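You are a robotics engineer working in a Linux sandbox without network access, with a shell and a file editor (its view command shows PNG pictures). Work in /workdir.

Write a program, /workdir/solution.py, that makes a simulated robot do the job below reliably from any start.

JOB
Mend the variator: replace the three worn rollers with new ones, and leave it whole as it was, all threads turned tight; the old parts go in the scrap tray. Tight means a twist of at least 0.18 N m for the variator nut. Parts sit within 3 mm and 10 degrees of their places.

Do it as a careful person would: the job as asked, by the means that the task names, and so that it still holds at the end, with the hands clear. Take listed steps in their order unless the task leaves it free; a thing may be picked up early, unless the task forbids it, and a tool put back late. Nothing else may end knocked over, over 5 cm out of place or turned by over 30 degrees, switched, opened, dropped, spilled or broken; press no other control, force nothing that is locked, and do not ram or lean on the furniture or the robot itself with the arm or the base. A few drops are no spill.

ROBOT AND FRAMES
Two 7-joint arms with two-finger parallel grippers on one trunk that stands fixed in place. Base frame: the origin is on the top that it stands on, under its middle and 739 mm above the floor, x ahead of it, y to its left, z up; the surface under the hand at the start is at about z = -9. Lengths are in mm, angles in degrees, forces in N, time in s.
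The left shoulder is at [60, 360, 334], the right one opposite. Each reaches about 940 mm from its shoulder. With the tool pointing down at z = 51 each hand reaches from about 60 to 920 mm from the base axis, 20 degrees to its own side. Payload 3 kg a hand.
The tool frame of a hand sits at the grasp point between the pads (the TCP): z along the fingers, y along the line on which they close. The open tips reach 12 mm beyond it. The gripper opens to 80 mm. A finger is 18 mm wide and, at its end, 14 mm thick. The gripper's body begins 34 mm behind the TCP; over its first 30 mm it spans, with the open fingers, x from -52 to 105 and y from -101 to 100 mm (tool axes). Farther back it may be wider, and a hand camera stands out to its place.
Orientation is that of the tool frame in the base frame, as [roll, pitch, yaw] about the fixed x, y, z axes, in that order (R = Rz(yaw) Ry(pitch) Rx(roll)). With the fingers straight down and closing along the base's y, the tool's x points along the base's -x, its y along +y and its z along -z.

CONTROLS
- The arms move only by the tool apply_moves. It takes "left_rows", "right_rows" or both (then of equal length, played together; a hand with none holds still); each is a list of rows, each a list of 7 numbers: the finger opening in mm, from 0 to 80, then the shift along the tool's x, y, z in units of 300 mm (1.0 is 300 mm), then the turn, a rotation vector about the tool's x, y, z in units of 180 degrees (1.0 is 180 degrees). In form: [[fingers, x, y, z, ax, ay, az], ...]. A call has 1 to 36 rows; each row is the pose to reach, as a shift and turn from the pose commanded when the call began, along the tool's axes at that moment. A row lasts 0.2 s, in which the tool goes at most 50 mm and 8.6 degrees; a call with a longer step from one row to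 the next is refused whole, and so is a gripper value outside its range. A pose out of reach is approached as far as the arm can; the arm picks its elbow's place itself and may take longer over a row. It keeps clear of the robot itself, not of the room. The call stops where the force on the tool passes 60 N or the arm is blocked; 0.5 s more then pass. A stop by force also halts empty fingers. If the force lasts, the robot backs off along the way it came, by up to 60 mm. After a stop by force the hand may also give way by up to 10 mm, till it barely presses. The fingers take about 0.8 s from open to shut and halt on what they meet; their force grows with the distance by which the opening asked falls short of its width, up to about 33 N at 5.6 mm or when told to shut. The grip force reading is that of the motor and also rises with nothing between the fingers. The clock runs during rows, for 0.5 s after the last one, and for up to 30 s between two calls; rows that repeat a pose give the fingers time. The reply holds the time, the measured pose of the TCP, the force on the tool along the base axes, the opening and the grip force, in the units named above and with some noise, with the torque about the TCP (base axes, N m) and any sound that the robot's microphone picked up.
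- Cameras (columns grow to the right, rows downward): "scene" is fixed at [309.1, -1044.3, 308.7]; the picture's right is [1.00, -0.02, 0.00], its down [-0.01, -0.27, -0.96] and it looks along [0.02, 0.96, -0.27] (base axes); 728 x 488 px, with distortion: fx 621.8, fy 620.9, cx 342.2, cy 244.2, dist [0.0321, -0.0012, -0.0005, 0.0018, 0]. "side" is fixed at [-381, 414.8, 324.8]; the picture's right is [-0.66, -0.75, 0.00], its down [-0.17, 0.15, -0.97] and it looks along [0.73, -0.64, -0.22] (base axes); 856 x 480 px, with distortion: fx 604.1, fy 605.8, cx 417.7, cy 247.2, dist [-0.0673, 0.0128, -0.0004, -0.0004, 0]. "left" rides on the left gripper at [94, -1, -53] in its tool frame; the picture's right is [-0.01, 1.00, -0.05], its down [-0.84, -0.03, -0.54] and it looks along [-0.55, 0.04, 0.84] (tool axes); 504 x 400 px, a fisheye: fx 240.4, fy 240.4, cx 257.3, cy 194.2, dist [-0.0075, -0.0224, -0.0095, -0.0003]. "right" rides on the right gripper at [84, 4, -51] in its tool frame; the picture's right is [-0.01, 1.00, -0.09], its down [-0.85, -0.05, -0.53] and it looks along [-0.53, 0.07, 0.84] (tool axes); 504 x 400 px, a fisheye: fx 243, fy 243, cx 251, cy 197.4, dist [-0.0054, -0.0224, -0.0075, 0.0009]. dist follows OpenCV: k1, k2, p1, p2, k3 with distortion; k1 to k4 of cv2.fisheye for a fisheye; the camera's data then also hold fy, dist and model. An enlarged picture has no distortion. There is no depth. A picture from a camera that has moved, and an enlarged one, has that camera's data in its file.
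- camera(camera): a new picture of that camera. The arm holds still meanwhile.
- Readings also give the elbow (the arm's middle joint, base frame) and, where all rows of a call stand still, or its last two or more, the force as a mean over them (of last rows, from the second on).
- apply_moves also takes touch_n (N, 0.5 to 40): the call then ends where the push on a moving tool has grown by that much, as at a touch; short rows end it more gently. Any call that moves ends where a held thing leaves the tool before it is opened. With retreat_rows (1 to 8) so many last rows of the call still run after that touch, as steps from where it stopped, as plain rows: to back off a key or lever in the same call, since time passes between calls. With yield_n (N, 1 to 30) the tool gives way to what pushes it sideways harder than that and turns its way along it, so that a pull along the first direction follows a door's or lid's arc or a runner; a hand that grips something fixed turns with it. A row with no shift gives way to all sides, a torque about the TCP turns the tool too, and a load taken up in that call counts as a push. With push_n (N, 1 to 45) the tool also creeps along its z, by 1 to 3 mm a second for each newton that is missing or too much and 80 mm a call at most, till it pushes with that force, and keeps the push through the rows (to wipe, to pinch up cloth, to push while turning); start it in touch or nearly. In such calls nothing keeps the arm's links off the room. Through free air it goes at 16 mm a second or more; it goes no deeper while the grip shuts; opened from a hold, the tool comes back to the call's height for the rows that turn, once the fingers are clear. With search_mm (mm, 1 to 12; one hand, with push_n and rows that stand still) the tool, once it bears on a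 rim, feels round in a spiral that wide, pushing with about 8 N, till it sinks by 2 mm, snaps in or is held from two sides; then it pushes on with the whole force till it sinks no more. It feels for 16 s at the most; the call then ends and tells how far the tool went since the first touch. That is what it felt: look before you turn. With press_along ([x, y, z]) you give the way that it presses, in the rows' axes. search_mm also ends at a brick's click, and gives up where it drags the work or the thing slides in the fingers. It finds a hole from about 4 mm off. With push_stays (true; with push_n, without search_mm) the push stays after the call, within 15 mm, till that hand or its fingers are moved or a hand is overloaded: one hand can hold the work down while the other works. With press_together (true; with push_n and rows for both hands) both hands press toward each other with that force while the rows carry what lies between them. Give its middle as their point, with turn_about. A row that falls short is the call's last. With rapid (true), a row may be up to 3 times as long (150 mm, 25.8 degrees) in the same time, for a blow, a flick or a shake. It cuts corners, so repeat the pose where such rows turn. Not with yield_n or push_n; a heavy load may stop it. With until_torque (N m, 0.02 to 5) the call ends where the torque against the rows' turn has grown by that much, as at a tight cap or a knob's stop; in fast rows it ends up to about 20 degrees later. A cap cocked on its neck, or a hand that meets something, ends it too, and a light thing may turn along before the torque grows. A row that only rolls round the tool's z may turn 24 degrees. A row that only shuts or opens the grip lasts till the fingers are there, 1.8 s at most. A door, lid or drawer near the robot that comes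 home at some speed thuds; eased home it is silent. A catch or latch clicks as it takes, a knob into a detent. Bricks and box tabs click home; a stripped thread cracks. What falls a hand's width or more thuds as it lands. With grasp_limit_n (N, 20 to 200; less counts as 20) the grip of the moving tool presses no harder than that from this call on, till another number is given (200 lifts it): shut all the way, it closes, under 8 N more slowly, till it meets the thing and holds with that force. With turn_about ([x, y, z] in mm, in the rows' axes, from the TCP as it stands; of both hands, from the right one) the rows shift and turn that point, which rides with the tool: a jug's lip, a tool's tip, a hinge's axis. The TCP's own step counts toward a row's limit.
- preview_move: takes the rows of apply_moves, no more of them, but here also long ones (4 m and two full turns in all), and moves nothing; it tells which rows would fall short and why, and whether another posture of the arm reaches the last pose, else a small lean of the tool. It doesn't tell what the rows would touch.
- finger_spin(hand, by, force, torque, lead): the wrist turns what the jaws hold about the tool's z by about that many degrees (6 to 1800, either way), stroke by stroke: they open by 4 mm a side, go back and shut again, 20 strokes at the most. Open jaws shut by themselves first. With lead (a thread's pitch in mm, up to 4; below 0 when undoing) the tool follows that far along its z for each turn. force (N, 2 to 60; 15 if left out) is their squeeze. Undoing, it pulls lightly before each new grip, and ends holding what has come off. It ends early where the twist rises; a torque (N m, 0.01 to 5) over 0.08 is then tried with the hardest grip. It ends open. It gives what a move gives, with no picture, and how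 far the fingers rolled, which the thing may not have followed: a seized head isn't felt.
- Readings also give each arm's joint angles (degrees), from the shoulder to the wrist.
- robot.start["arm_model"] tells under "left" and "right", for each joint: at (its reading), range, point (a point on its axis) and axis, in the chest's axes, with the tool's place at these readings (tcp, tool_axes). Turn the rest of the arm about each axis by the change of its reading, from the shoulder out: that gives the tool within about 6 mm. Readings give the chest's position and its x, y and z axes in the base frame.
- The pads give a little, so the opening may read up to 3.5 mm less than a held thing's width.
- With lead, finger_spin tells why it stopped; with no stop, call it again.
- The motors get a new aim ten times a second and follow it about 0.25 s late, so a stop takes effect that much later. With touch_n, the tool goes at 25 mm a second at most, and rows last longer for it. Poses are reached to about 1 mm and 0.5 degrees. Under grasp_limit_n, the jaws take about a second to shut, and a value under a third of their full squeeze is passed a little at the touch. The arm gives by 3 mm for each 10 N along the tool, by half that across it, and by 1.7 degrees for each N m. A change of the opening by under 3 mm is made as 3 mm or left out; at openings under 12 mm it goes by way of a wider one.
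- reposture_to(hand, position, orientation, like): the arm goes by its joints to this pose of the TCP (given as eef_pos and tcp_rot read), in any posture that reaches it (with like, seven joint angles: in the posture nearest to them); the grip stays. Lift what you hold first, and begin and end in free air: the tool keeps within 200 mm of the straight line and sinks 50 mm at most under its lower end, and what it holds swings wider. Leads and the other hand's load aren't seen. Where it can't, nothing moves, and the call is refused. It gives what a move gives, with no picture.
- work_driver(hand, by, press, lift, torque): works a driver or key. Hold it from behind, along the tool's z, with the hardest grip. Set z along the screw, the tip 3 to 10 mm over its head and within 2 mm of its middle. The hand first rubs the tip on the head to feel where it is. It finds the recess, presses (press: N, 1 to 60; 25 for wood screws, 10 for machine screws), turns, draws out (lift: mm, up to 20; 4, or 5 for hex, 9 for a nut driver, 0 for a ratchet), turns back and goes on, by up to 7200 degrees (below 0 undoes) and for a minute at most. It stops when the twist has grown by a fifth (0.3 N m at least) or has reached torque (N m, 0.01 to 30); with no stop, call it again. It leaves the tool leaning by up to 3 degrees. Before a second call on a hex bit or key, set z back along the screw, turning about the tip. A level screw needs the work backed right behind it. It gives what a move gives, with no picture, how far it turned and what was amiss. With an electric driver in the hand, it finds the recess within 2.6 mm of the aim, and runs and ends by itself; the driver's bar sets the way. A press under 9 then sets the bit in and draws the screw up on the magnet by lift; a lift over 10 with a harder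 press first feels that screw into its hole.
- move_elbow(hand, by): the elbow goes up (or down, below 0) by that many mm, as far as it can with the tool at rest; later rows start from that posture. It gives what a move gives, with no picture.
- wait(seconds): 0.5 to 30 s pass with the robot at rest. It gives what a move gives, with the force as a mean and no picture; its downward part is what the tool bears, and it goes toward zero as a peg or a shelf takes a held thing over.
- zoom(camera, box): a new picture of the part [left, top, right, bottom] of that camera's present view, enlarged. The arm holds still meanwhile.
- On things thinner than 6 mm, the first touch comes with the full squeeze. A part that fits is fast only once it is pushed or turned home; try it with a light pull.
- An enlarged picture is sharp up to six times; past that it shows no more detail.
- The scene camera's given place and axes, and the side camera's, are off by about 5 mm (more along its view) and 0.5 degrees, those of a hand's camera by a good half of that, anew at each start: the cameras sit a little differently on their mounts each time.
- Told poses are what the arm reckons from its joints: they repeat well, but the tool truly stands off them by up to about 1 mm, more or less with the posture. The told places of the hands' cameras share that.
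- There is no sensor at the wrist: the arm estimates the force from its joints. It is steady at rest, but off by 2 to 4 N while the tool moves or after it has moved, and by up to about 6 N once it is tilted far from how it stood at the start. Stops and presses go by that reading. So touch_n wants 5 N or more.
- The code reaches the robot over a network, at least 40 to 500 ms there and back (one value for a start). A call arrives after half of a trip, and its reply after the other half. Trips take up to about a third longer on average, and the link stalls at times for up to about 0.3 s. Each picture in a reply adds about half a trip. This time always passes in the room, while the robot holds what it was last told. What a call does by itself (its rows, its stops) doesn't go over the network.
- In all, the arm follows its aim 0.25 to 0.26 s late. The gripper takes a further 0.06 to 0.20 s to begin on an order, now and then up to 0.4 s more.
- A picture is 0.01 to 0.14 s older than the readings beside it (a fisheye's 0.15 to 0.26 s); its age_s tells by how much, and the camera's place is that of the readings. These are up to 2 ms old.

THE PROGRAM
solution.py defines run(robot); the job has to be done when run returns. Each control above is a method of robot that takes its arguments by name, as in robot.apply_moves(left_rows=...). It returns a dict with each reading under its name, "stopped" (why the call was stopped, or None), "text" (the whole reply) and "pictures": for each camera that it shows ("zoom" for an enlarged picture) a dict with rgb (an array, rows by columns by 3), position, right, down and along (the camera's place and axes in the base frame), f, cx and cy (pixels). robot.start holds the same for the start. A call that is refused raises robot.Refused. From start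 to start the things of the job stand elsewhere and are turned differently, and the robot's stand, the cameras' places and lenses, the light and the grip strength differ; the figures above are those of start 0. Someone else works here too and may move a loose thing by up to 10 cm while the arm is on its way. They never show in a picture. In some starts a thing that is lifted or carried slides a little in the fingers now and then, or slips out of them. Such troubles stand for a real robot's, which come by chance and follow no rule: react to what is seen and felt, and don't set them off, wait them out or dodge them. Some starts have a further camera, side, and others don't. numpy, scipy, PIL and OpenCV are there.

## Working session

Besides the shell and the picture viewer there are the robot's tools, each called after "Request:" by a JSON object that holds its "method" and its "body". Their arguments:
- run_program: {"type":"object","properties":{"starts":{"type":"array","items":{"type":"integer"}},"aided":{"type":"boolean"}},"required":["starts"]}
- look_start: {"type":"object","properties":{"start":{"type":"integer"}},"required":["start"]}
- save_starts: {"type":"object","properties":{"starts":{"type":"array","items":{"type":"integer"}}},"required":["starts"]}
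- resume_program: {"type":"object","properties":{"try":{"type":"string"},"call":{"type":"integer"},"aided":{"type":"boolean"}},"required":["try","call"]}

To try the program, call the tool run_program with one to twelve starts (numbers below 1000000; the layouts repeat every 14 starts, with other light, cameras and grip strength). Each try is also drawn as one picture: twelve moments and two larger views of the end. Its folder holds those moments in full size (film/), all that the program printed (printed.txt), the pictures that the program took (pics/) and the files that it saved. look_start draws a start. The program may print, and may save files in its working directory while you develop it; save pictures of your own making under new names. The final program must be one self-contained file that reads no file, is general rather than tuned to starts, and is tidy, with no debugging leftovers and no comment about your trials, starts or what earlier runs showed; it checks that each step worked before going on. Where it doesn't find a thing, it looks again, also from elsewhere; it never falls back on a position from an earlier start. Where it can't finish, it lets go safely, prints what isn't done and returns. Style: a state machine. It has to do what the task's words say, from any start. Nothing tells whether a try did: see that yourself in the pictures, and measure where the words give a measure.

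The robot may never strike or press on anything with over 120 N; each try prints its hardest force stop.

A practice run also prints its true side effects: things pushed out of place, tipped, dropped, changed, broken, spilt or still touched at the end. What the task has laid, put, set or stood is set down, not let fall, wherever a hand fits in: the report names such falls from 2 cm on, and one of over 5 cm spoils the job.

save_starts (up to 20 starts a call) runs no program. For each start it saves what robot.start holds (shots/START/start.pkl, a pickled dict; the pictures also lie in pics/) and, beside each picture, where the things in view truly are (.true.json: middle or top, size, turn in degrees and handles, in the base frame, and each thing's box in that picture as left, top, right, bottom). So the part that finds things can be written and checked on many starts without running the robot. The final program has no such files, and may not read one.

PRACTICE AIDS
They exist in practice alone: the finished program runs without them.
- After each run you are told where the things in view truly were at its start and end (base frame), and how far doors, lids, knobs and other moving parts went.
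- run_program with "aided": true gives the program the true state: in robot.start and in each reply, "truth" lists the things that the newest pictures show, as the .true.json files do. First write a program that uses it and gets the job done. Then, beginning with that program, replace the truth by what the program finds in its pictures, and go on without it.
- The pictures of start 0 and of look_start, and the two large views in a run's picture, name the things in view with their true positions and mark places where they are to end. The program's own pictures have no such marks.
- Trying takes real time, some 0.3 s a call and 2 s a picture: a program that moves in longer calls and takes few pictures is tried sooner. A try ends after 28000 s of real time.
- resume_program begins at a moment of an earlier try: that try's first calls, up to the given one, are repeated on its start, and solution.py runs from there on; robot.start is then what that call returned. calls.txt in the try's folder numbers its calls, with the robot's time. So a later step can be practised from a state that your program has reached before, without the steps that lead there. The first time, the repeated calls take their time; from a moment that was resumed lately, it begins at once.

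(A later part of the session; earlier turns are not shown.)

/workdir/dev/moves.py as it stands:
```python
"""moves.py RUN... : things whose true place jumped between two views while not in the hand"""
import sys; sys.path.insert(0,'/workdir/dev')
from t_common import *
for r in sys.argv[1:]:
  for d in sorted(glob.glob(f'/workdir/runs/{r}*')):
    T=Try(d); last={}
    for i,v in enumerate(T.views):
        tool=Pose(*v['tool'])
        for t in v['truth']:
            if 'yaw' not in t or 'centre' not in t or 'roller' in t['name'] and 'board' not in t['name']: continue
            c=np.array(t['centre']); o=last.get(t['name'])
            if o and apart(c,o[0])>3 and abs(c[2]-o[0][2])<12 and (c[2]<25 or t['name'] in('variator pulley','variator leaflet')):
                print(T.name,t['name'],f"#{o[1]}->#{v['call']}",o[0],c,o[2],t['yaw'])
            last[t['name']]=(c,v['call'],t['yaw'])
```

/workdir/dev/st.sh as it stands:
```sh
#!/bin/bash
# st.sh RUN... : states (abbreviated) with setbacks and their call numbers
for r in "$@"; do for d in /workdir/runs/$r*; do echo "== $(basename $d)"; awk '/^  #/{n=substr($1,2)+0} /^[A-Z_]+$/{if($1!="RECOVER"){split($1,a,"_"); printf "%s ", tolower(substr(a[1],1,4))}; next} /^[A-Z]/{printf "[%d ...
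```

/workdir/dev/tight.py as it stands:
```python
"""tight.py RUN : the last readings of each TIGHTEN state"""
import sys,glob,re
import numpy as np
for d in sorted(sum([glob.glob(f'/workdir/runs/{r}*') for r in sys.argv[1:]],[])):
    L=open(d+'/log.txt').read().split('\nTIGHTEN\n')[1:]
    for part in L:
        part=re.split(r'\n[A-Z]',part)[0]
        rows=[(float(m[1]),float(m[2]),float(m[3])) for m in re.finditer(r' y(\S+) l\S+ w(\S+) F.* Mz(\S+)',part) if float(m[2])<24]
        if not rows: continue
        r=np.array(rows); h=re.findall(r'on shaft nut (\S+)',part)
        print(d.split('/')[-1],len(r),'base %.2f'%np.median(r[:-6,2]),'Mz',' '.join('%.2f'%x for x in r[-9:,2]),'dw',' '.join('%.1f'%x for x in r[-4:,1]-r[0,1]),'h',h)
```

Request:
{"method": "run_program", "body": {"starts": [99,100,101,102,103,104,105,106,107,108,109,110], "aided": true}}

```text
start 99: the program ran to its end; ended at 930 s after 545 calls; force stops 0; side effects: none; picture: runs/026_start99/film.png
truly, at the start (base frame, mm): variator pulley middle [376.0, -170.0, 39.0], turned -26.0 degrees; cream roller middle [191.0, 128.0, 11.0], turned -161.0 degrees; cream roller middle [374.0, -139.0, 37.0], turned 94.0 degrees; cream roller middle [196.0, 174.0, 11.0], turned -170.0 degrees; cream roller middle [208.0, 76.0, 11.0], turned -162.0 degrees; ramp plate middle [376.0, -170.0, 51.0], turned -26.0 degrees; starter gear middle [376.0, -170.0, 64.0], turned -26.0 degrees; thick washer middle [376.0, -170.0, 70.0], turned -26.0 degrees; variator nut middle [376.0, -170.0, 77.0], turned -26.0 degrees; worn roller middle [402.0, -153.0, 37.0], turned 34.0 degrees; scrap tray top [379.0, -419.0, -2.0], turned -98.0 degrees; variator leaflet middle [591.0, -102.0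, 136.0], turned -80.0 degrees; scrap tray middle [379.0, -419.0, 12.0], turned -98.0 degrees; black rag middle [485.0, 193.0, 11.0], its own corners [[533.0, 243.0, 6.0], [490.0, 225.0, -6.0], [519.0, 206.0, 18.0], [533.0, 193.0, -6.0]], 23% lying open; red towel middle [636.0, -443.0, 14.0], its own corners [[649.0, -442.0, -5.0], [524.0, -407.0, -3.0], [615.0, -517.0, -2.0], [708.0, -443.0, -5.0]], 20% lying open
truly, at the end (base frame, mm): variator pulley middle [374.0, -168.0, 39.0], turned -42.0 degrees; cream roller middle [397.0, -189.0, 37.0], turned -42.0 degrees; cream roller middle [351.0, -148.0, 37.0], turned -42.0 degrees; cream roller middle [381.0, -138.0, 37.0], turned 78.0 degrees; cream roller middle [345.0, -178.0, 37.0], turned 18.0 degrees; cream roller middle [404.0, -159.0, 37.0], turned -162.0 degrees; cream roller middle [367.0, -199.0, 37.0], turned -103.0 degrees; ramp plate middle [374.0, -168.0, 51.0], turned -43.0 degrees; starter gear middle [374.0, -168.0, 64.0], turned -43.0 degrees; thick washer middle [374.0, -168.0, 70.0], turned -43.0 degrees; variator nut middle [374.0, -168.0, 77.0], turned -54.0 degrees; worn roller middle [362.0, -423.0, 8.0], turned 113.0 degrees; worn roller middle [390.0, -386.0, 8.0], turned 112.0 degrees; worn roller middle [407.0, -433.0, 8.0], turned 112.0 degrees; scrap tray top [379.0, -420.0, -2.0], turned -98.0 degrees; variator leaflet middle [591.0, -102.0, 136.0], turned -80.0 degrees
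Done: the variator is mended.

start 100: the program ran to its end; ended at 847 s after 585 calls; force stops 0; side effects: none; picture: runs/026_start100/film.png
truly, at the start (base frame, mm): variator pulley middle [303.0, -273.0, 37.0], turned -140.0 degrees; cream roller middle [247.0, 66.0, 10.0], turned -173.0 degrees; cream roller middle [327.0, -254.0, 36.0], turned 40.0 degrees; cream roller middle [249.0, 37.0, 10.0], turned -163.0 degrees; cream roller middle [242.0, 112.0, 10.0], turned -173.0 degrees; ramp plate middle [303.0, -273.0, 50.0], turned -140.0 degrees; starter gear middle [303.0, -273.0, 62.0], turned -140.0 degrees; thick washer middle [303.0, -273.0, 69.0], turned -140.0 degrees; variator nut middle [303.0, -273.0, 75.0], turned -140.0 degrees; worn roller middle [298.0, -243.0, 36.0], turned 100.0 degrees; scrap tray top [380.0, -498.0, -4.0], turned -93.0 degrees; scrap tray middle [380.0, -498.0, 9.0], turned -93.0 degrees; variator leaflet middle [586.0, -221.0, 134.0], turned -86.0 degrees; black rag middle [564.0, 69.0, 10.0], its own corners [[620.0, 109.0, 5.0], [574.0, 100.0, -7.0], [599.0, 75.0, 17.0], [611.0, 60.0, -7.0]], 23% lying open; red towel middle [595.0, -585.0, 13.0], its own corners [[608.0, -586.0, -6.0], [491.0, -529.0, -4.0], [561.0, -654.0, -3.0], [665.0, -597.0, -7.0]], 20% lying open; blue work t-shirt middle [490.0, 302.0, 36.0], its own corners (two of the hem, then the upper outer ends) [[479.0, 396.0, -4.0], [508.0, 293.0, -6.0], [359.0, 379.0, 5.0], [547.0, 372.0, -6.0]], the middle of its top edge [461.0, 191.0, -3.0], 12% lying open
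truly, at the end (base frame, mm): variator pulley middle [304.0, -268.0, 37.0], turned -140.0 degrees; cream roller middle [280.0, -288.0, 36.0], turned -140.0 degrees; cream roller middle [275.0, -258.0, 36.0], turned -20.0 degrees; cream roller middle [333.0, -279.0, 36.0], turned -20.0 degrees; cream roller middle [327.0, -249.0, 36.0], turned 40.0 degrees; cream roller middle [299.0, -238.0, 36.0], turned 100.0 degrees; cream roller middle [309.0, -299.0, 36.0], turned 100.0 degrees; ramp plate middle [304.0, -268.0, 50.0], turned -141.0 degrees; starter gear middle [304.0, -268.0, 62.0], turned -141.0 degrees; thick washer middle [304.0, -268.0, 69.0], turned -143.0 degrees; variator nut middle [304.0, -268.0, 75.0], turned 75.0 degrees; worn roller middle [376.0, -441.0, 3.0], turned -157.0 degrees; worn roller middle [362.0, -470.0, 6.0], turned 110.0 degrees; worn roller middle [406.0, -461.0, 6.0], turned 111.0 degrees; scrap tray top [382.0, -503.0, -4.0], turned -92.0 degrees; blue roller board middle [330.0, 47.0, 2.0], turned -83.0 degrees
Done: the variator is mended.

start 101: the program ran to its end; ended at 1179 s after 859 calls; force stops 0; side effects: none; picture: runs/026_start101/film.png
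truly, at the start (base frame, mm): variator pulley middle [310.0, -182.0, 44.0], turned -120.0 degrees; cream roller middle [293.0, -210.0, 42.0], turned -120.0 degrees; cream roller middle [217.0, 185.0, 15.0], turned -162.0 degrees; cream roller middle [201.0, 215.0, 15.0], turned -177.0 degrees; cream roller middle [205.0, 116.0, 15.0], turned -177.0 degrees; ramp plate middle [310.0, -182.0, 57.0], turned -120.0 degrees; starter gear middle [310.0, -182.0, 70.0], turned -120.0 degrees; thick washer middle [310.0, -182.0, 77.0], turned -120.0 degrees; variator nut middle [310.0, -182.0, 84.0], turned -120.0 degrees; scrap tray top [384.0, -371.0, 1.0], turned -70.0 degrees; variator leaflet middle [592.0, -65.0, 131.0], turned -84.0 degrees; black rag middle [498.0, 202.0, 13.0], its own corners [[549.0, 249.0, 9.0], [504.0, 234.0, -3.0], [532.0, 213.0, 20.0], [546.0, 199.0, -3.0]], 23% lying open; scrap tray middle [384.0, -371.0, 15.0], turned -70.0 degrees; red towel middle [618.0, -441.0, 17.0], its own corners [[632.0, -441.0, -3.0], [508.0, -400.0, 0.0], [594.0, -514.0, 1.0], [690.0, -444.0, -3.0]], 20% lying open; blue roller board middle [288.0, 139.0, 6.0], turned -87.0 degrees; blue work t-shirt middle [393.0, 423.0, 40.0], its own corners (two of the hem, then the upper outer ends) [[370.0, 514.0, 0.0], [413.0, 416.0, -2.0], [253.0, 481.0, 8.0], [441.0, 501.0, -3.0]], the middle of its top edge [380.0, 309.0, 1.0], 12% lying open
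truly, at the end (base frame, mm): variator pulley middle [341.0, -150.0, 44.0], turned 4.0 degrees; cream roller middle [374.0, -147.0, 42.0], turned 4.0 degrees; cream roller middle [360.0, -177.0, 42.0], turned 124.0 degrees; cream roller middle [323.0, -122.0, 42.0], turned 124.0 degrees; cream roller middle [309.0, -152.0, 42.0], turned 4.0 degrees; cream roller middle [327.0, -179.0, 42.0], turned -116.0 degrees; cream roller middle [356.0, -120.0, 42.0], turned -116.0 degrees; ramp plate middle [341.0, -150.0, 57.0], turned 3.0 degrees; starter gear middle [342.0, -150.0, 70.0], turned 0.0 degrees; thick washer middle [342.0, -150.0, 77.0], turned -6.0 degrees; variator nut middle [341.0, -150.0, 84.0], turned 10.0 degrees; worn roller middle [374.0, -340.0, 11.0], turned 114.0 degrees; worn roller middle [389.0, -380.0, 11.0], turned 114.0 degrees; worn roller middle [361.0, -367.0, 11.0], turned 114.0 degrees; scrap tray top [384.0, -371.0, 1.0], turned -70.0 degrees; variator leaflet middle [592.0, -65.0, 131.0], turned -84.0 degrees
Not done: the nut is not tightened.

start 102: the program ran to its end; ended at 1004 s after 578 calls; force stops 1, the hardest at 60 N; side effects: none; picture: runs/026_start102/film.png
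truly, at the start (base frame, mm): variator pulley middle [358.0, -187.0, 39.0], turned -60.0 degrees; cream roller middle [168.0, 121.0, 11.0], turned -170.0 degrees; cream roller middle [172.0, 155.0, 11.0], turned -170.0 degrees; cream roller middle [189.0, 59.0, 11.0], turned -170.0 degrees; ramp plate middle [358.0, -187.0, 52.0], turned -60.0 degrees; starter gear middle [358.0, -187.0, 64.0], turned -60.0 degrees; thick washer middle [358.0, -187.0, 71.0], turned -60.0 degrees; variator nut middle [358.0, -187.0, 81.0], turned -147.0 degrees; scrap tray top [390.0, -472.0, -4.0], turned -53.0 degrees; variator leaflet middle [586.0, -125.0, 130.0], turned -79.0 degrees; scrap tray middle [390.0, -472.0, 10.0], turned -53.0 degrees; black rag middle [450.0, 172.0, 9.0], its own corners [[497.0, 223.0, 5.0], [453.0, 204.0, -7.0], [483.0, 185.0, 16.0], [498.0, 173.0, -7.0]], 23% lying open; blue roller board middle [267.0, 93.0, 2.0], turned -80.0 degrees; red towel middle [621.0, -460.0, 13.0], its own corners [[635.0, -458.0, -7.0], [508.0, -428.0, -4.0], [603.0, -534.0, -4.0], [693.0, -457.0, -7.0]], 20% lying open
truly, at the end (base frame, mm): variator pulley middle [357.0, -186.0, 39.0], turned -60.0 degrees; cream roller middle [373.0, -214.0, 37.0], turned -60.0 degrees; cream roller middle [390.0, -187.0, 37.0], turned 0.0 degrees; cream roller middle [342.0, -159.0, 37.0], turned -61.0 degrees; cream roller middle [325.0, -186.0, 37.0], turned -1.0 degrees; cream roller middle [373.0, -159.0, 37.0], turned -120.0 degrees; cream roller middle [341.0, -214.0, 37.0], turned -121.0 degrees; ramp plate middle [357.0, -187.0, 52.0], turned -61.0 degrees; starter gear middle [357.0, -186.0, 64.0], turned -61.0 degrees; thick washer middle [357.0, -187.0, 71.0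], turned -65.0 degrees; variator nut middle [357.0, -186.0, 78.0], turned 98.0 degrees; worn roller middle [353.0, -466.0, 6.0], turned 112.0 degrees; worn roller middle [390.0, -437.0, 6.0], turned 112.0 degrees; worn roller middle [410.0, -466.0, 6.0], turned 112.0 degrees; scrap tray top [391.0, -473.0, -4.0], turned -53.0 degrees; variator leaflet middle [586.0, -125.0, 130.0], turned -79.0 degrees
Done: the variator is mended.

start 103: the program ran to its end; ended at 1065 s after 611 calls; force stops 0; side effects: none; picture: runs/026_start103/film.png
truly, at the start (base frame, mm): variator pulley middle [342.0, -175.0, 44.0], turned -77.0 degrees; cream roller middle [197.0, 239.0, 16.0], turned -171.0 degrees; cream roller middle [205.0, 190.0, 16.0], turned 5.0 degrees; cream roller middle [213.0, 142.0, 16.0], turned -173.0 degrees; ramp plate middle [342.0, -175.0, 58.0], turned -77.0 degrees; starter gear middle [342.0, -175.0, 71.0], turned -77.0 degrees; thick washer middle [342.0, -175.0, 78.0], turned -77.0 degrees; variator nut middle [342.0, -175.0, 85.0], turned -77.0 degrees; worn roller middle [366.0, -152.0, 42.0], turned 43.0 degrees; scrap tray top [441.0, -347.0, 1.0], turned -74.0 degrees; variator leaflet middle [631.0, -64.0, 139.0], turned -84.0 degrees; black rag middle [540.0, 257.0, 14.0], its own corners [[590.0, 305.0, 9.0], [546.0, 289.0, -3.0], [574.0, 269.0, 21.0], [588.0, 255.0, -3.0]], 23% lying open; scrap tray middle [441.0, -347.0, 13.0], turned -74.0 degrees; red towel middle [666.0, -385.0, 17.0], its own corners [[679.0, -384.0, -2.0], [555.0, -345.0, 0.0], [642.0, -458.0, 1.0], [737.0, -387.0, -2.0]], 20% lying open; blue roller board middle [293.0, 175.0, 7.0], turned -81.0 degrees
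truly, at the end (base frame, mm): variator pulley middle [351.0, -168.0, 44.0], turned -83.0 degrees; cream roller middle [355.0, -201.0, 43.0], turned -83.0 degrees; cream roller middle [321.0, -155.0, 43.0], turned -23.0 degrees; cream roller middle [377.0, -148.0, 43.0], turned 38.0 degrees; cream roller middle [346.0, -135.0, 43.0], turned 97.0 degrees; cream roller middle [381.0, -181.0, 43.0], turned 158.0 degrees; cream roller middle [325.0, -188.0, 43.0], turned -143.0 degrees; ramp plate middle [350.0, -168.0, 58.0], turned -83.0 degrees; starter gear middle [351.0, -168.0, 71.0], turned -84.0 degrees; thick washer middle [350.0, -168.0, 78.0], turned -86.0 degrees; variator nut middle [351.0, -168.0, 85.0], turned 81.0 degrees; worn roller middle [441.0, -348.0, 11.0], turned 118.0 degrees; worn roller middle [452.0, -380.0, 11.0], turned 119.0 degrees; worn roller middle [435.0, -316.0, 11.0], turned 119.0 degrees; scrap tray top [441.0, -349.0, 1.0], turned -74.0 degrees; scrap tray middle [441.0, -349.0, 13.0], turned -74.0 degrees
Done: the variator is mended.

start 104: the program ran to its end; ended at 934 s after 579 calls; force stops 0; side effects: none; picture: runs/026_start104/film.png
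truly, at the start (base frame, mm): variator pulley middle [221.0, -147.0, 38.0], turned -124.0 degrees; cream roller middle [231.0, 233.0, 10.0], turned -160.0 degrees; cream roller middle [243.0, 273.0, 10.0], turned -177.0 degrees; cream roller middle [254.0, 162.0, 10.0], turned 176.0 degrees; ramp plate middle [221.0, -147.0, 51.0], turned -124.0 degrees; starter gear middle [221.0, -147.0, 64.0], turned -124.0 degrees; thick washer middle [221.0, -147.0, 70.0], turned -124.0 degrees; variator nut middle [221.0, -147.0, 80.0], turned 135.0 degrees; scrap tray top [386.0, -321.0, -5.0], turned -85.0 degrees; red towel middle [607.0, -418.0, 12.0], its own corners [[620.0, -418.0, -8.0], [499.0, -371.0, -5.0], [579.0, -489.0, -4.0], [678.0, -425.0, -8.0]], 20% lying open; variator leaflet middle [616.0, -42.0, 128.0], turned -89.0 degrees; scrap tray middle [386.0, -321.0, 9.0], turned -85.0 degrees; black rag middle [522.0, 231.0, 8.0], its own corners [[575.0, 275.0, 4.0], [529.0, 262.0, -8.0], [556.0, 240.0, 16.0], [569.0, 226.0, -8.0]], 23% lying open; blue roller board middle [334.0, 199.0, 1.0], turned -84.0 degrees
truly, at the end (base frame, mm): variator pulley middle [224.0, -147.0, 38.0], turned -123.0 degrees; cream roller middle [206.0, -174.0, 36.0], turned -123.0 degrees; cream roller middle [242.0, -121.0, 36.0], turned -123.0 degrees; cream roller middle [256.0, -149.0, 36.0], turned -3.0 degrees; cream roller middle [192.0, -145.0, 36.0], turned -3.0 degrees; cream roller middle [210.0, -119.0, 36.0], turned 117.0 degrees; cream roller middle [238.0, -176.0, 36.0], turned 117.0 degrees; ramp plate middle [224.0, -147.0, 51.0], turned -124.0 degrees; starter gear middle [224.0, -147.0, 64.0], turned -124.0 degrees; thick washer middle [224.0, -147.0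, 70.0], turned -125.0 degrees; variator nut middle [224.0, -147.0, 77.0], turned -87.0 degrees; worn roller middle [393.0, -364.0, 5.0], turned 116.0 degrees; worn roller middle [389.0, -327.0, 5.0], turned 116.0 degrees; worn roller middle [386.0, -286.0, 5.0], turned 116.0 degrees; scrap tray top [386.0, -321.0, -5.0], turned -85.0 degrees; scrap tray middle [386.0, -321.0, 9.0], turned -85.0 degrees
Done: the variator is mended.

start 105: the program ran to its end; ended at 1363 s after 912 calls; force stops 0; side effects: none; picture: runs/026_start105/film.png
truly, at the start (base frame, mm): variator pulley middle [217.0, -245.0, 40.0], turned -72.0 degrees; cream roller middle [200.0, 210.0, 13.0], turned -175.0 degrees; cream roller middle [210.0, 148.0, 13.0], turned 177.0 degrees; cream roller middle [208.0, 117.0, 13.0], turned -174.0 degrees; ramp plate middle [217.0, -245.0, 52.0], turned -72.0 degrees; starter gear middle [217.0, -245.0, 65.0], turned -72.0 degrees; thick washer middle [217.0, -245.0, 71.0], turned -72.0 degrees; variator nut middle [217.0, -245.0, 78.0], turned -72.0 degrees; scrap tray top [404.0, -445.0, -1.0], turned -87.0 degrees; variator leaflet middle [606.0, -99.0, 136.0], turned -85.0 degrees; scrap tray middle [404.0, -445.0, 13.0], turned -87.0 degrees; red towel middle [666.0, -436.0, 15.0], its own corners [[679.0, -435.0, -4.0], [553.0, -401.0, -2.0], [645.0, -510.0, -1.0], [737.0, -435.0, -4.0]], 20% lying open; black rag middle [510.0, 200.0, 12.0], its own corners [[558.0, 250.0, 7.0], [515.0, 232.0, -4.0], [544.0, 213.0, 19.0], [558.0, 200.0, -4.0]], 23% lying open
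truly, at the end (base frame, mm): variator pulley middle [344.0, -154.0, 40.0], turned 127.0 degrees; cream roller middle [325.0, -130.0, 38.0], turned -53.0 degrees; cream roller middle [375.0, -150.0, 38.0], turned -173.0 degrees; cream roller middle [332.0, -183.0, 38.0], turned 67.0 degrees; ramp plate middle [344.0, -155.0, 52.0], turned 127.0 degrees; starter gear middle [344.0, -154.0, 65.0], turned 124.0 degrees; thick washer middle [344.0, -154.0, 71.0], turned 119.0 degrees; variator nut middle [344.0, -154.0, 78.0], turned 161.0 degrees; worn roller middle [405.0, -406.0, 9.0], turned 113.0 degrees; worn roller middle [390.0, -455.0, 9.0], turned 114.0 degrees; worn roller middle [428.0, -450.0, 9.0], turned 113.0 degrees; scrap tray top [404.0, -445.0, -1.0], turned -87.0 degrees; variator leaflet middle [606.0, -99.0, 136.0], turned -85.0 degrees; scrap tray middle [404.0, -445.0, 13.0], turned -87.0 degrees; blue roller board middle [286.0, 143.0, 4.0], turned -85.0 degrees; black rag middle [510.0, 200.0, 12.0], its own corners [[558.0, 250.0, 7.0], [515.0, 232.0, -4.0], [544.0, 213.0, 19.0], [558.0, 200.0, -4.0]], 23% lying open
Not done: the nut is not tightened.

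start 106: the program ran to its end; ended at 1274 s after 715 calls; force stops 0; side effects: none; picture: runs/026_start106/film.png
truly, at the start (base frame, mm): variator pulley middle [326.0, -196.0, 43.0], turned -60.0 degrees; cream roller middle [167.0, 126.0, 16.0], turned -175.0 degrees; cream roller middle [180.0, 178.0, 16.0], turned -174.0 degrees; cream roller middle [168.0, 95.0, 16.0], turned -162.0 degrees; ramp plate middle [326.0, -196.0, 56.0], turned -60.0 degrees; starter gear middle [326.0, -196.0, 68.0], turned -60.0 degrees; thick washer middle [326.0, -196.0, 74.0], turned -60.0 degrees; variator nut middle [326.0, -196.0, 81.0], turned -60.0 degrees; worn roller middle [311.0, -223.0, 41.0], turned -120.0 degrees; scrap tray top [292.0, -402.0, 3.0], turned -108.0 degrees; variator leaflet middle [580.0, -157.0, 139.0], turned -83.0 degrees; black rag middle [498.0, 155.0, 16.0], its own corners [[551.0, 199.0, 11.0], [505.0, 186.0, -1.0], [532.0, 164.0, 23.0], [545.0, 149.0, -1.0]], 23% lying open; red towel middle [580.0, -494.0, 19.0], its own corners [[593.0, -495.0, 0.0], [472.0, -447.0, 2.0], [551.0, -566.0, 3.0], [651.0, -502.0, 0.0]], 20% lying open; scrap tray middle [292.0, -402.0, 18.0], turned -108.0 degrees; blue roller board middle [266.0, 112.0, 8.0], turned -84.0 degrees
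truly, at the end (base frame, mm): variator pulley middle [325.0, -194.0, 43.0], turned -60.0 degrees; cream roller middle [341.0, -220.0, 42.0], turned -60.0 degrees; cream roller middle [310.0, -220.0, 41.0], turned 60.0 degrees; cream roller middle [341.0, -167.0, 41.0], turned 60.0 degrees; cream roller middle [355.0, -194.0, 41.0], turned 180.0 degrees; cream roller middle [295.0, -194.0, 41.0], turned 180.0 degrees; cream roller middle [310.0, -167.0, 42.0], turned -60.0 degrees; ramp plate middle [325.0, -193.0, 56.0], turned -60.0 degrees; starter gear middle [325.0, -194.0, 68.0], turned -61.0 degrees; thick washer middle [325.0, -194.0, 74.0], turned -63.0 degrees; variator nut middle [325.0, -194.0, 81.0], turned 40.0 degrees; worn roller middle [281.0, -442.0, 13.0], turned 107.0 degrees; worn roller middle [294.0, -403.0, 13.0], turned 106.0 degrees; worn roller middle [306.0, -366.0, 13.0], turned 107.0 degrees; scrap tray top [292.0, -402.0, 3.0], turned -108.0 degrees; variator leaflet middle [580.0, -157.0, 139.0], turned -83.0 degrees
Done: the variator is mended.

start 107: the program ran to its end; ended at 980 s after 636 calls; force stops 0; side effects: none; picture: runs/026_start107/film.png
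truly, at the start (base frame, mm): variator pulley middle [188.0, -124.0, 39.0], turned -43.0 degrees; cream roller middle [211.0, -146.0, 38.0], turned -43.0 degrees; cream roller middle [247.0, 219.0, 12.0], turned -171.0 degrees; cream roller middle [239.0, 267.0, 12.0], turned -171.0 degrees; cream roller middle [254.0, 172.0, 12.0], turned -171.0 degrees; ramp plate middle [188.0, -124.0, 53.0], turned -43.0 degrees; starter gear middle [188.0, -124.0, 65.0], turned -43.0 degrees; thick washer middle [188.0, -124.0, 72.0], turned -43.0 degrees; variator nut middle [188.0, -124.0, 79.0], turned 46.0 degrees; worn roller middle [181.0, -155.0, 38.0], turned -103.0 degrees; scrap tray top [337.0, -337.0, -3.0], turned -99.0 degrees; black rag middle [531.0, 229.0, 10.0], its own corners [[586.0, 271.0, 6.0], [541.0, 260.0, -6.0], [566.0, 237.0, 17.0], [578.0, 221.0, -6.0]], 23% lying open; variator leaflet middle [632.0, -96.0, 129.0], turned -87.0 degrees; red towel middle [583.0, -423.0, 14.0], its own corners [[596.0, -424.0, -6.0], [477.0, -370.0, -3.0], [551.0, -493.0, -3.0], [653.0, -434.0, -6.0]], 20% lying open; blue roller board middle [332.0, 204.0, 3.0], turned -81.0 degrees; scrap tray middle [337.0, -337.0, 10.0], turned -99.0 degrees
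truly, at the end (base frame, mm): variator pulley middle [191.0, -124.0, 39.0], turned -43.0 degrees; cream roller middle [214.0, -145.0, 38.0], turned -43.0 degrees; cream roller middle [167.0, -102.0, 38.0], turned -43.0 degrees; cream roller middle [198.0, -93.0, 38.0], turned 77.0 degrees; cream roller middle [184.0, -154.0, 38.0], turned -103.0 degrees; cream roller middle [160.0, -133.0, 38.0], turned -163.0 degrees; cream roller middle [221.0, -114.0, 38.0], turned -163.0 degrees; ramp plate middle [191.0, -124.0, 53.0], turned -44.0 degrees; starter gear middle [190.0, -124.0, 65.0], turned -44.0 degrees; thick washer middle [190.0, -124.0, 72.0], turned -45.0 degrees; variator nut middle [191.0, -124.0, 79.0], turned -4.0 degrees; worn roller middle [331.0, -384.0, 7.0], turned 112.0 degrees; worn roller middle [334.0, -341.0, 7.0], turned 111.0 degrees; worn roller middle [342.0, -304.0, 7.0], turned 112.0 degrees; scrap tray top [337.0, -337.0, -3.0], turned -99.0 degrees; scrap tray middle [337.0, -337.0, 10.0], turned -99.0 degrees
Done: the variator is mended.

start 108: the program ran to its end; ended at 571 s after 345 calls; force stops 0; side effects: none; picture: runs/026_start108/film.png
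truly, at the start (base frame, mm): variator pulley middle [354.0, -174.0, 42.0], turned -92.0 degrees; cream roller middle [148.0, 78.0, 16.0], turned -168.0 degrees; cream roller middle [113.0, 121.0, 16.0], turned -155.0 degrees; cream roller middle [161.0, 33.0, 16.0], turned -164.0 degrees; ramp plate middle [354.0, -174.0, 55.0], turned -92.0 degrees; starter gear middle [354.0, -174.0, 67.0], turned -92.0 degrees; thick washer middle [354.0, -174.0, 74.0], turned -92.0 degrees; variator nut middle [354.0, -174.0, 84.0], turned -149.0 degrees; scrap tray top [390.0, -431.0, 2.0], turned -55.0 degrees; variator leaflet middle [624.0, -130.0, 135.0], turned -75.0 degrees; scrap tray middle [390.0, -431.0, 17.0], turned -55.0 degrees; black rag middle [467.0, 139.0, 15.0], its own corners [[513.0, 190.0, 10.0], [470.0, 171.0, -2.0], [500.0, 152.0, 22.0], [515.0, 140.0, -2.0]], 23% lying open; red towel middle [640.0, -493.0, 18.0], its own corners [[653.0, -491.0, -1.0], [526.0, -461.0, 1.0], [621.0, -567.0, 2.0], [711.0, -490.0, -1.0]], 20% lying open; blue roller board middle [232.0, 73.0, 7.0], turned -74.0 degrees
truly, at the end (base frame, mm): variator pulley middle [355.0, -174.0, 42.0], turned -93.0 degrees; cream roller middle [353.0, -205.0, 41.0], turned -93.0 degrees; cream roller middle [356.0, -143.0, 41.0], turned -93.0 degrees; cream roller middle [382.0, -160.0, 41.0], turned 27.0 degrees; cream roller middle [328.0, -189.0, 43.0], turned -135.0 degrees; cream roller middle [328.0, -157.0, 41.0], turned 147.0 degrees; cream roller middle [381.0, -191.0, 41.0], turned 147.0 degrees; ramp plate middle [201.0, -100.0, 6.0], turned -106.0 degrees; starter gear middle [293.0, 53.0, 11.0], turned -97.0 degrees; thick washer middle [294.0, 6.0, 9.0], turned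 -100.0 degrees; variator nut middle [326.0, -57.0, 2.0], turned -100.0 degrees; worn roller middle [411.0, -419.0, 12.0], turned 113.0 degrees; worn roller middle [369.0, -401.0, 12.0], turned 113.0 degrees; worn roller middle [379.0, -454.0, 12.0], turned 113.0 degrees; scrap tray top [390.0, -431.0, 2.0], turned -55.0 degrees; black rag middle [467.0, 139.0, 15.0], its own corners [[513.0, 190.0, 10.0], [470.0, 171.0, -2.0], [500.0, 152.0, 22.0], [515.0, 140.0, -2.0]], 23% lying open
Not done: the new rollers are not all in their seats; not back on the shaft: plate, gear, washer, nut; the nut is not tightened.

start 109: the program ran to its end; ended at 1024 s after 597 calls; force stops 0; side effects: none; picture: runs/026_start109/film.png
truly, at the start (base frame, mm): variator pulley middle [160.0, -135.0, 40.0], turned -87.0 degrees; cream roller middle [212.0, 229.0, 13.0], turned -175.0 degrees; cream roller middle [216.0, 182.0, 13.0], turned -175.0 degrees; cream roller middle [201.0, 138.0, 13.0], turned -170.0 degrees; ramp plate middle [160.0, -135.0, 53.0], turned -87.0 degrees; starter gear middle [160.0, -135.0, 65.0], turned -87.0 degrees; thick washer middle [160.0, -135.0, 72.0], turned -87.0 degrees; variator nut middle [160.0, -135.0, 81.0], turned 43.0 degrees; scrap tray top [355.0, -344.0, -1.0], turned -91.0 degrees; variator leaflet middle [589.0, -73.0, 132.0], turned -88.0 degrees; red towel middle [639.0, -439.0, 15.0], its own corners [[652.0, -439.0, -4.0], [530.0, -393.0, -2.0], [611.0, -510.0, -1.0], [710.0, -444.0, -4.0]], 20% lying open; scrap tray middle [355.0, -344.0, 12.0], turned -91.0 degrees; black rag middle [543.0, 209.0, 12.0], its own corners [[595.0, 254.0, 7.0], [550.0, 240.0, -5.0], [577.0, 218.0, 19.0],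 [591.0, 204.0, -5.0]], 23% lying open; blue roller board middle [298.0, 162.0, 4.0], turned -85.0 degrees
truly, at the end (base frame, mm): variator pulley middle [165.0, -134.0, 40.0], turned -86.0 degrees; cream roller middle [167.0, -166.0, 38.0], turned -86.0 degrees; cream roller middle [139.0, -152.0, 38.0], turned 34.0 degrees; cream roller middle [190.0, -117.0, 38.0], turned 34.0 degrees; cream roller middle [163.0, -104.0, 38.0], turned -86.0 degrees; cream roller middle [137.0, -121.0, 38.0], turned 154.0 degrees; cream roller middle [192.0, -148.0, 38.0], turned 154.0 degrees; ramp plate middle [165.0, -135.0, 53.0], turned -87.0 degrees; starter gear middle [164.0, -135.0, 65.0], turned -87.0 degrees; thick washer middle [164.0, -135.0, 71.0], turned -88.0 degrees; variator nut middle [165.0, -134.0, 78.0], turned 8.0 degrees; worn roller middle [354.0, -352.0, 8.0], turned 113.0 degrees; worn roller middle [355.0, -390.0, 8.0], turned 112.0 degrees; worn roller middle [356.0, -313.0, 8.0], turned 112.0 degrees; scrap tray top [356.0, -347.0, -1.0], turned -91.0 degrees; scrap tray middle [356.0, -347.0, 12.0], turned -91.0 degrees
Done: the variator is mended.

start 110: the program ran to its end; ended at 1138 s after 939 calls; force stops 0; side effects: none; picture: runs/026_start110/film.png
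truly, at the start (base frame, mm): variator pulley middle [280.0, -88.0, 42.0], turned -117.0 degrees; cream roller middle [296.0, -114.0, 41.0], turned -57.0 degrees; cream roller middle [240.0, 260.0, 16.0], turned 166.0 degrees; cream roller middle [229.0, 215.0, 16.0], turned -10.0 degrees; cream roller middle [251.0, 305.0, 16.0], turned 166.0 degrees; ramp plate middle [280.0, -88.0, 55.0], turned -117.0 degrees; starter gear middle [280.0, -88.0, 67.0], turned -117.0 degrees; thick washer middle [280.0, -88.0, 74.0], turned -117.0 degrees; variator nut middle [280.0, -88.0, 83.0], turned 170.0 degrees; scrap tray top [324.0, -326.0, 2.0], turned -64.0 degrees; red towel middle [568.0, -367.0, 18.0], its own corners [[581.0, -369.0, -1.0], [465.0, -310.0, 1.0], [533.0, -436.0, 2.0], [638.0, -381.0, -1.0]], 20% lying open; variator leaflet middle [603.0, -18.0, 122.0], turned -94.0 degrees; scrap tray middle [324.0, -326.0, 15.0], turned -64.0 degrees; black rag middle [544.0, 287.0, 15.0], its own corners [[600.0, 326.0, 10.0], [554.0, 317.0, -1.0], [579.0, 293.0, 22.0], [590.0, 277.0, -1.0]], 23% lying open; blue roller board middle [310.0, 214.0, 7.0], turned -104.0 degrees
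truly, at the end (base frame, mm): variator pulley middle [280.0, -93.0, 42.0], turned 14.0 degrees; cream roller middle [310.0, -85.0, 41.0], turned 14.0 degrees; cream roller middle [289.0, -63.0, 41.0], turned 74.0 degrees; cream roller middle [251.0, -101.0, 41.0], turned 14.0 degrees; cream roller middle [259.0, -71.0, 41.0], turned 134.0 degrees; cream roller middle [272.0, -123.0, 41.0], turned -106.0 degrees; cream roller middle [302.0, -115.0, 41.0], turned 134.0 degrees; ramp plate middle [281.0, -93.0, 55.0], turned 14.0 degrees; starter gear middle [281.0, -93.0, 67.0], turned 11.0 degrees; thick washer middle [281.0, -93.0, 74.0], turned 7.0 degrees; variator nut middle [280.0, -93.0, 80.0], turned 125.0 degrees; worn roller middle [307.0, -295.0, 11.0], turned 111.0 degrees; worn roller middle [326.0, -329.0, 11.0], turned 111.0 degrees; worn roller middle [340.0, -365.0, 11.0], turned 111.0 degrees; scrap tray top [324.0, -327.0, 2.0], turned -64.0 degrees; scrap tray middle [324.0, -327.0, 15.0], turned -64.0 degrees
Not done: the nut is not tightened.
```

```bash
cd /workdir && dev/st.sh 026; python3 dev/moves.py 026 | grep -v pulley
```

```text
== 026_start100
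make surv slid meas surv undo lay take lay take lay take lay insp 3X hunt fetc seat insp fetc lay fetc seat insp fetc seat insp 3P N slid [585 Done: variator is mended.] 
== 026_start101
make surv slid meas surv undo lay take lay take lay take lay insp 3X hunt fetc seat insp fetc lay fetc seat insp fetc seat insp 3P N [590 TIGHTEN: nut is not tight yet] tigh [656 TIGHTEN: nut is not tight yet] tigh [722 TIGHTEN: nut is not tight yet] tigh [788 TIGHTEN: nut is not tight yet] tigh [854 TIGHTEN: nut is not tight yet] [859 Not done: nut is not tightened.] 
== 026_start102
make surv meas surv undo lay take lay take lay take lay insp 3X hunt fetc seat insp fetc lay fetc seat insp fetc seat insp 3P N [578 Done: variator is mended.] 
== 026_start103
make surv slid meas surv undo lay take lay take lay take lay insp 3X hunt fetc seat [257 SEAT_ROLLER: new roller has shifted in fingers] lay fetc seat [301 SEAT_ROLLER: new roller does not go into its place] seat insp fetc seat insp fetc seat insp 3P N [611 Done: variator is mended.] 
== 026_start104
make surv slid meas surv undo lay take lay take lay take lay insp 3X 3S 3P fetc star [451 START_NUT: nut's thread does not take] star run tigh slid [579 Done: variator is mended.] 
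== 026_start105
make surv slid meas surv undo lay take lay take lay take lay insp 3X hunt fetc seat insp fetc lay fetc seat insp fetc seat insp 3P N [571 TIGHTEN: variator is not where it was] surv tigh [643 TIGHTEN: nut is not tight yet] tigh [709 TIGHTEN: nut is not tight yet] tigh [775 TIGHTEN: nut is not tight yet] tigh [841 TIGHTEN: nut is not tight yet] tigh [907 TIGHTEN: nut is not tight yet] [912 Not done: nut is not tightened.] 
== 026_start106
make surv slid meas surv undo lay take lay take lay take lay insp 3X hunt fetc seat [272 SEAT_ROLLER: new roller has shifted in fingers] lay fetc seat insp fetc lay fetc seat insp fetc seat insp 3P N [612 TIGHTEN: nut is not tight yet] run tigh slid [715 Done: variator is mended.] 
== 026_start107
make surv slid meas surv undo lay take lay take lay take lay insp 3X hunt fetc seat insp fetc seat insp fetc seat [308 SEAT_ROLLER: left arm was held up] [309 The new roller was dropped.] insp hunt fetc seat insp 3P N [587 TIGHTEN: nut is not tight yet] tigh slid [636 Done: variator is mended.] 
== 026_start108
make surv meas surv undo lay take lay take lay take lay insp 3X 3S hunt fetc [332 FETCH: fingers find no way to new roller] fetc [334 FETCH: fingers find no way to new roller] fetc [336 FETCH: fingers find no way to new roller] fetc [338 FETCH: fingers find no way to new roller] fetc [340 FETCH: fingers find no way to new roller] [345 Not done: new rollers are not all in their seats; not back on shaft: plate, gear, washer, nut; nut is not tightened.] 
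== 026_start109
make surv slid meas surv undo lay take lay take lay take lay insp 3X 3S 3P N [549 TIGHTEN: nut is not tight yet] tigh slid [597 Done: variator is mended.] 
== 026_start110
make surv meas surv undo lay take lay take lay take lay insp 3X hunt fetc seat insp fetc seat insp fetc [286 FETCH: new roller is not where it was] hunt fetc [334 FETCH: new roller is not where it was] hunt fetc lay fetc seat insp 3P N [670 TIGHTEN: nut is not tight yet] tigh [736 TIGHTEN: nut is not tight yet] tigh [802 TIGHTEN: nut is not tight yet] tigh [868 TIGHTEN: nut is not tight yet] tigh [934 TIGHTEN: nut is not tight yet] [939 Not done: nut is not tightened.] 
== 026_start99
make surv meas surv undo lay take lay take lay take lay insp 3X 3S 3P N [545 Done: variator is mended.] 
026_start100 scrap tray #227->#580 [ 380. -498.    9.] [ 382. -503.    9.] -92.0 -92.0
```

```bash
cd /workdir; python3 dev/tight.py 026 | awk '!s[$1]++ || s[$1]==2'; for s in 101 105 110; do grep -A62 '^TIGHTEN$' runs/026_start$s/log.txt | tail -50 | grep -o 'F\[.*\] Mz\S*' | sed 's/[][]/ /g; s/Mz//' | awk '{f+=$4; m+=$5; n++} END{print f/n, m/n}';  done; grep -B3 -A3 'passed 60\|force on the tool pass\|force limit' runs/026_start102/log.txt | cut -c1-220 | head -12; grep -v 'changed\|torque grew' runs/026_start102/log.txt | grep stopped | cut -c1-250
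```

```text
026_start100 36 base -0.04 Mz 0.04 -0.08 -0.04 0.07 0.15 0.24 0.43 0.47 0.27 dw 0.0 0.0 0.0 0.0 h ['0.91', '0.19']
026_start101 48 base 0.09 Mz 0.12 0.08 0.13 0.21 0.24 0.32 0.27 0.32 0.22 dw 0.0 0.0 0.0 0.0 h ['1.46', '0.13']
026_start101 48 base 0.34 Mz 0.51 0.45 0.16 0.33 0.30 0.51 0.46 0.36 0.17 dw 0.1 0.1 0.1 0.1 h ['-0.12', '0.24']
026_start102 36 base 0.06 Mz 0.05 0.01 0.06 0.22 0.26 0.50 0.54 0.56 0.47 dw 0.0 0.0 0.3 0.3 h ['0.9', '0.1']
026_start103 39 base -0.10 Mz -0.11 -0.10 0.02 0.02 0.21 0.29 0.41 0.05 0.04 dw 0.0 0.0 0.0 0.0 h ['1.07', '0.2']
026_start104 21 base -0.09 Mz -0.11 -0.06 0.04 0.05 0.25 0.24 0.38 0.35 0.09 dw 0.0 0.0 0.0 0.0 h ['0.85', '-0.29']
026_start105 48 base 0.11 Mz 0.24 0.19 0.26 0.27 0.34 0.19 0.43 0.26 0.14 dw 0.2 0.2 0.2 0.2 h ['1.06']
026_start105 48 base 0.34 Mz 0.45 0.37 0.33 0.42 0.44 0.39 0.23 0.48 0.34 dw 0.2 0.2 0.2 0.2 h ['0.03', '0.1']
026_start106 48 base 0.17 Mz 0.05 0.03 -0.02 0.00 0.00 -0.08 -0.06 0.03 0.03 dw 0.0 0.0 0.0 0.0 h ['6.31', '5.12']
026_start106 39 base 0.13 Mz 0.15 0.21 0.31 0.34 0.47 0.49 0.49 0.54 0.39 dw 0.0 0.0 0.7 0.7 h ['0.76', '0.11']
026_start107 48 base -0.04 Mz -0.01 0.08 0.08 0.02 -0.03 0.06 0.04 0.18 0.11 dw 0.0 0.0 0.0 0.0 h ['0.75', '0.01']
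026_start107 14 base 0.12 Mz 0.13 0.20 0.42 0.46 0.58 0.25 0.36 0.59 0.40 dw 0.1 0.1 0.2 0.2 h ['-0.25', '-0.08']
026_start109 48 base 0.04 Mz -0.08 -0.05 -0.05 0.00 0.10 0.18 0.11 0.25 0.21 dw 0.0 0.0 0.0 0.0 h ['0.84', '0.03']
026_start109 13 base 0.22 Mz 0.32 0.24 0.26 0.49 0.76 0.74 0.58 0.55 0.30 dw 0.0 0.0 0.0 0.0 h ['-0.1', '-0.09']
026_start110 48 base 0.03 Mz -0.03 0.05 0.03 0.10 0.06 0.05 0.10 0.25 0.17 dw 0.0 0.0 0.0 0.0 h ['1.06', '-0.01']
026_start110 48 base 0.20 Mz 0.24 0.23 0.30 0.16 0.18 0.24 0.24 0.28 0.11 dw -0.2 -0.2 -0.2 -0.2 h ['0.18', '-0.1']
026_start99 41 base -0.01 Mz 0.02 0.06 0.09 0.23 0.31 0.38 0.31 0.40 0.12 dw 0.0 0.0 0.0 0.0 h ['0.87', '-0.03']
5.13878 0.345102
5.6102 0.364286
8.65918 0.159796
  #558 l apply2 t978.7 [ 358.2 -186.5   88.6] y-128.4 l-0.1 w17.8 F[-2.5  3.3  7.1] Mz0.03 J[37, 36, 25, 110, -23, 39, -52]   
  #559 l apply2 t980.0 [ 358.2 -186.6   88.6] y-134.3 l-0.1 w17.8 F[-2.   2.4  6.4] Mz0.02 J[36, 36, 26, 110, -24, 39, -57]   
  #560 l apply2 t981.2 [ 358.2 -186.6   88.6] y-140.2 l-0.1 w17.8 F[-3.6  3.2  6.8] Mz0.05 J[35, 36, 27, 110, -25, 39, -62]   
  #561 l apply2 t982.4 [ 357.8 -186.2   88.6] y-141.9 l-0.2 w17.8 F[-2.6  0.6  0.3] Mz0.01 J[35, 36, 28, 110, -26, 39, -64]  stopped in row 2 (left hand): the force on the tool passed its limit at 60  
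  #562 l apply2 t983.7 [ 357.8 -186.2   88.6] y-147.8 l-0.2 w17.8 F[-1.5 -0.9 -0.3] Mz0.06 J[34, 37, 29, 110, -27, 40, -69]   
  #563 l apply2 t985.0 [ 357.8 -186.3   88.6] y-153.6 l-0.2 w17.8 F[-1.4 -1.5  0.1] Mz0.22 J[33, 37, 30, 110, -28, 40, -74]   
  #564 l apply2 t986.3 [ 357.9 -186.3   88.6] y-159.3 l-0.2 w17.8 F[-0.6 -1.7  0. ] Mz0.26 J[32, 38, 31, 110, -29, 40, -80]   
  #561 l apply2 t982.4 [ 357.8 -186.2   88.6] y-141.9 l-0.2 w17.8 F[-2.6  0.6  0.3] Mz0.01 J[35, 36, 28, 110, -26, 39, -64]  stopped in row 2 (left hand): the force on the tool passed its limit at 60  
```

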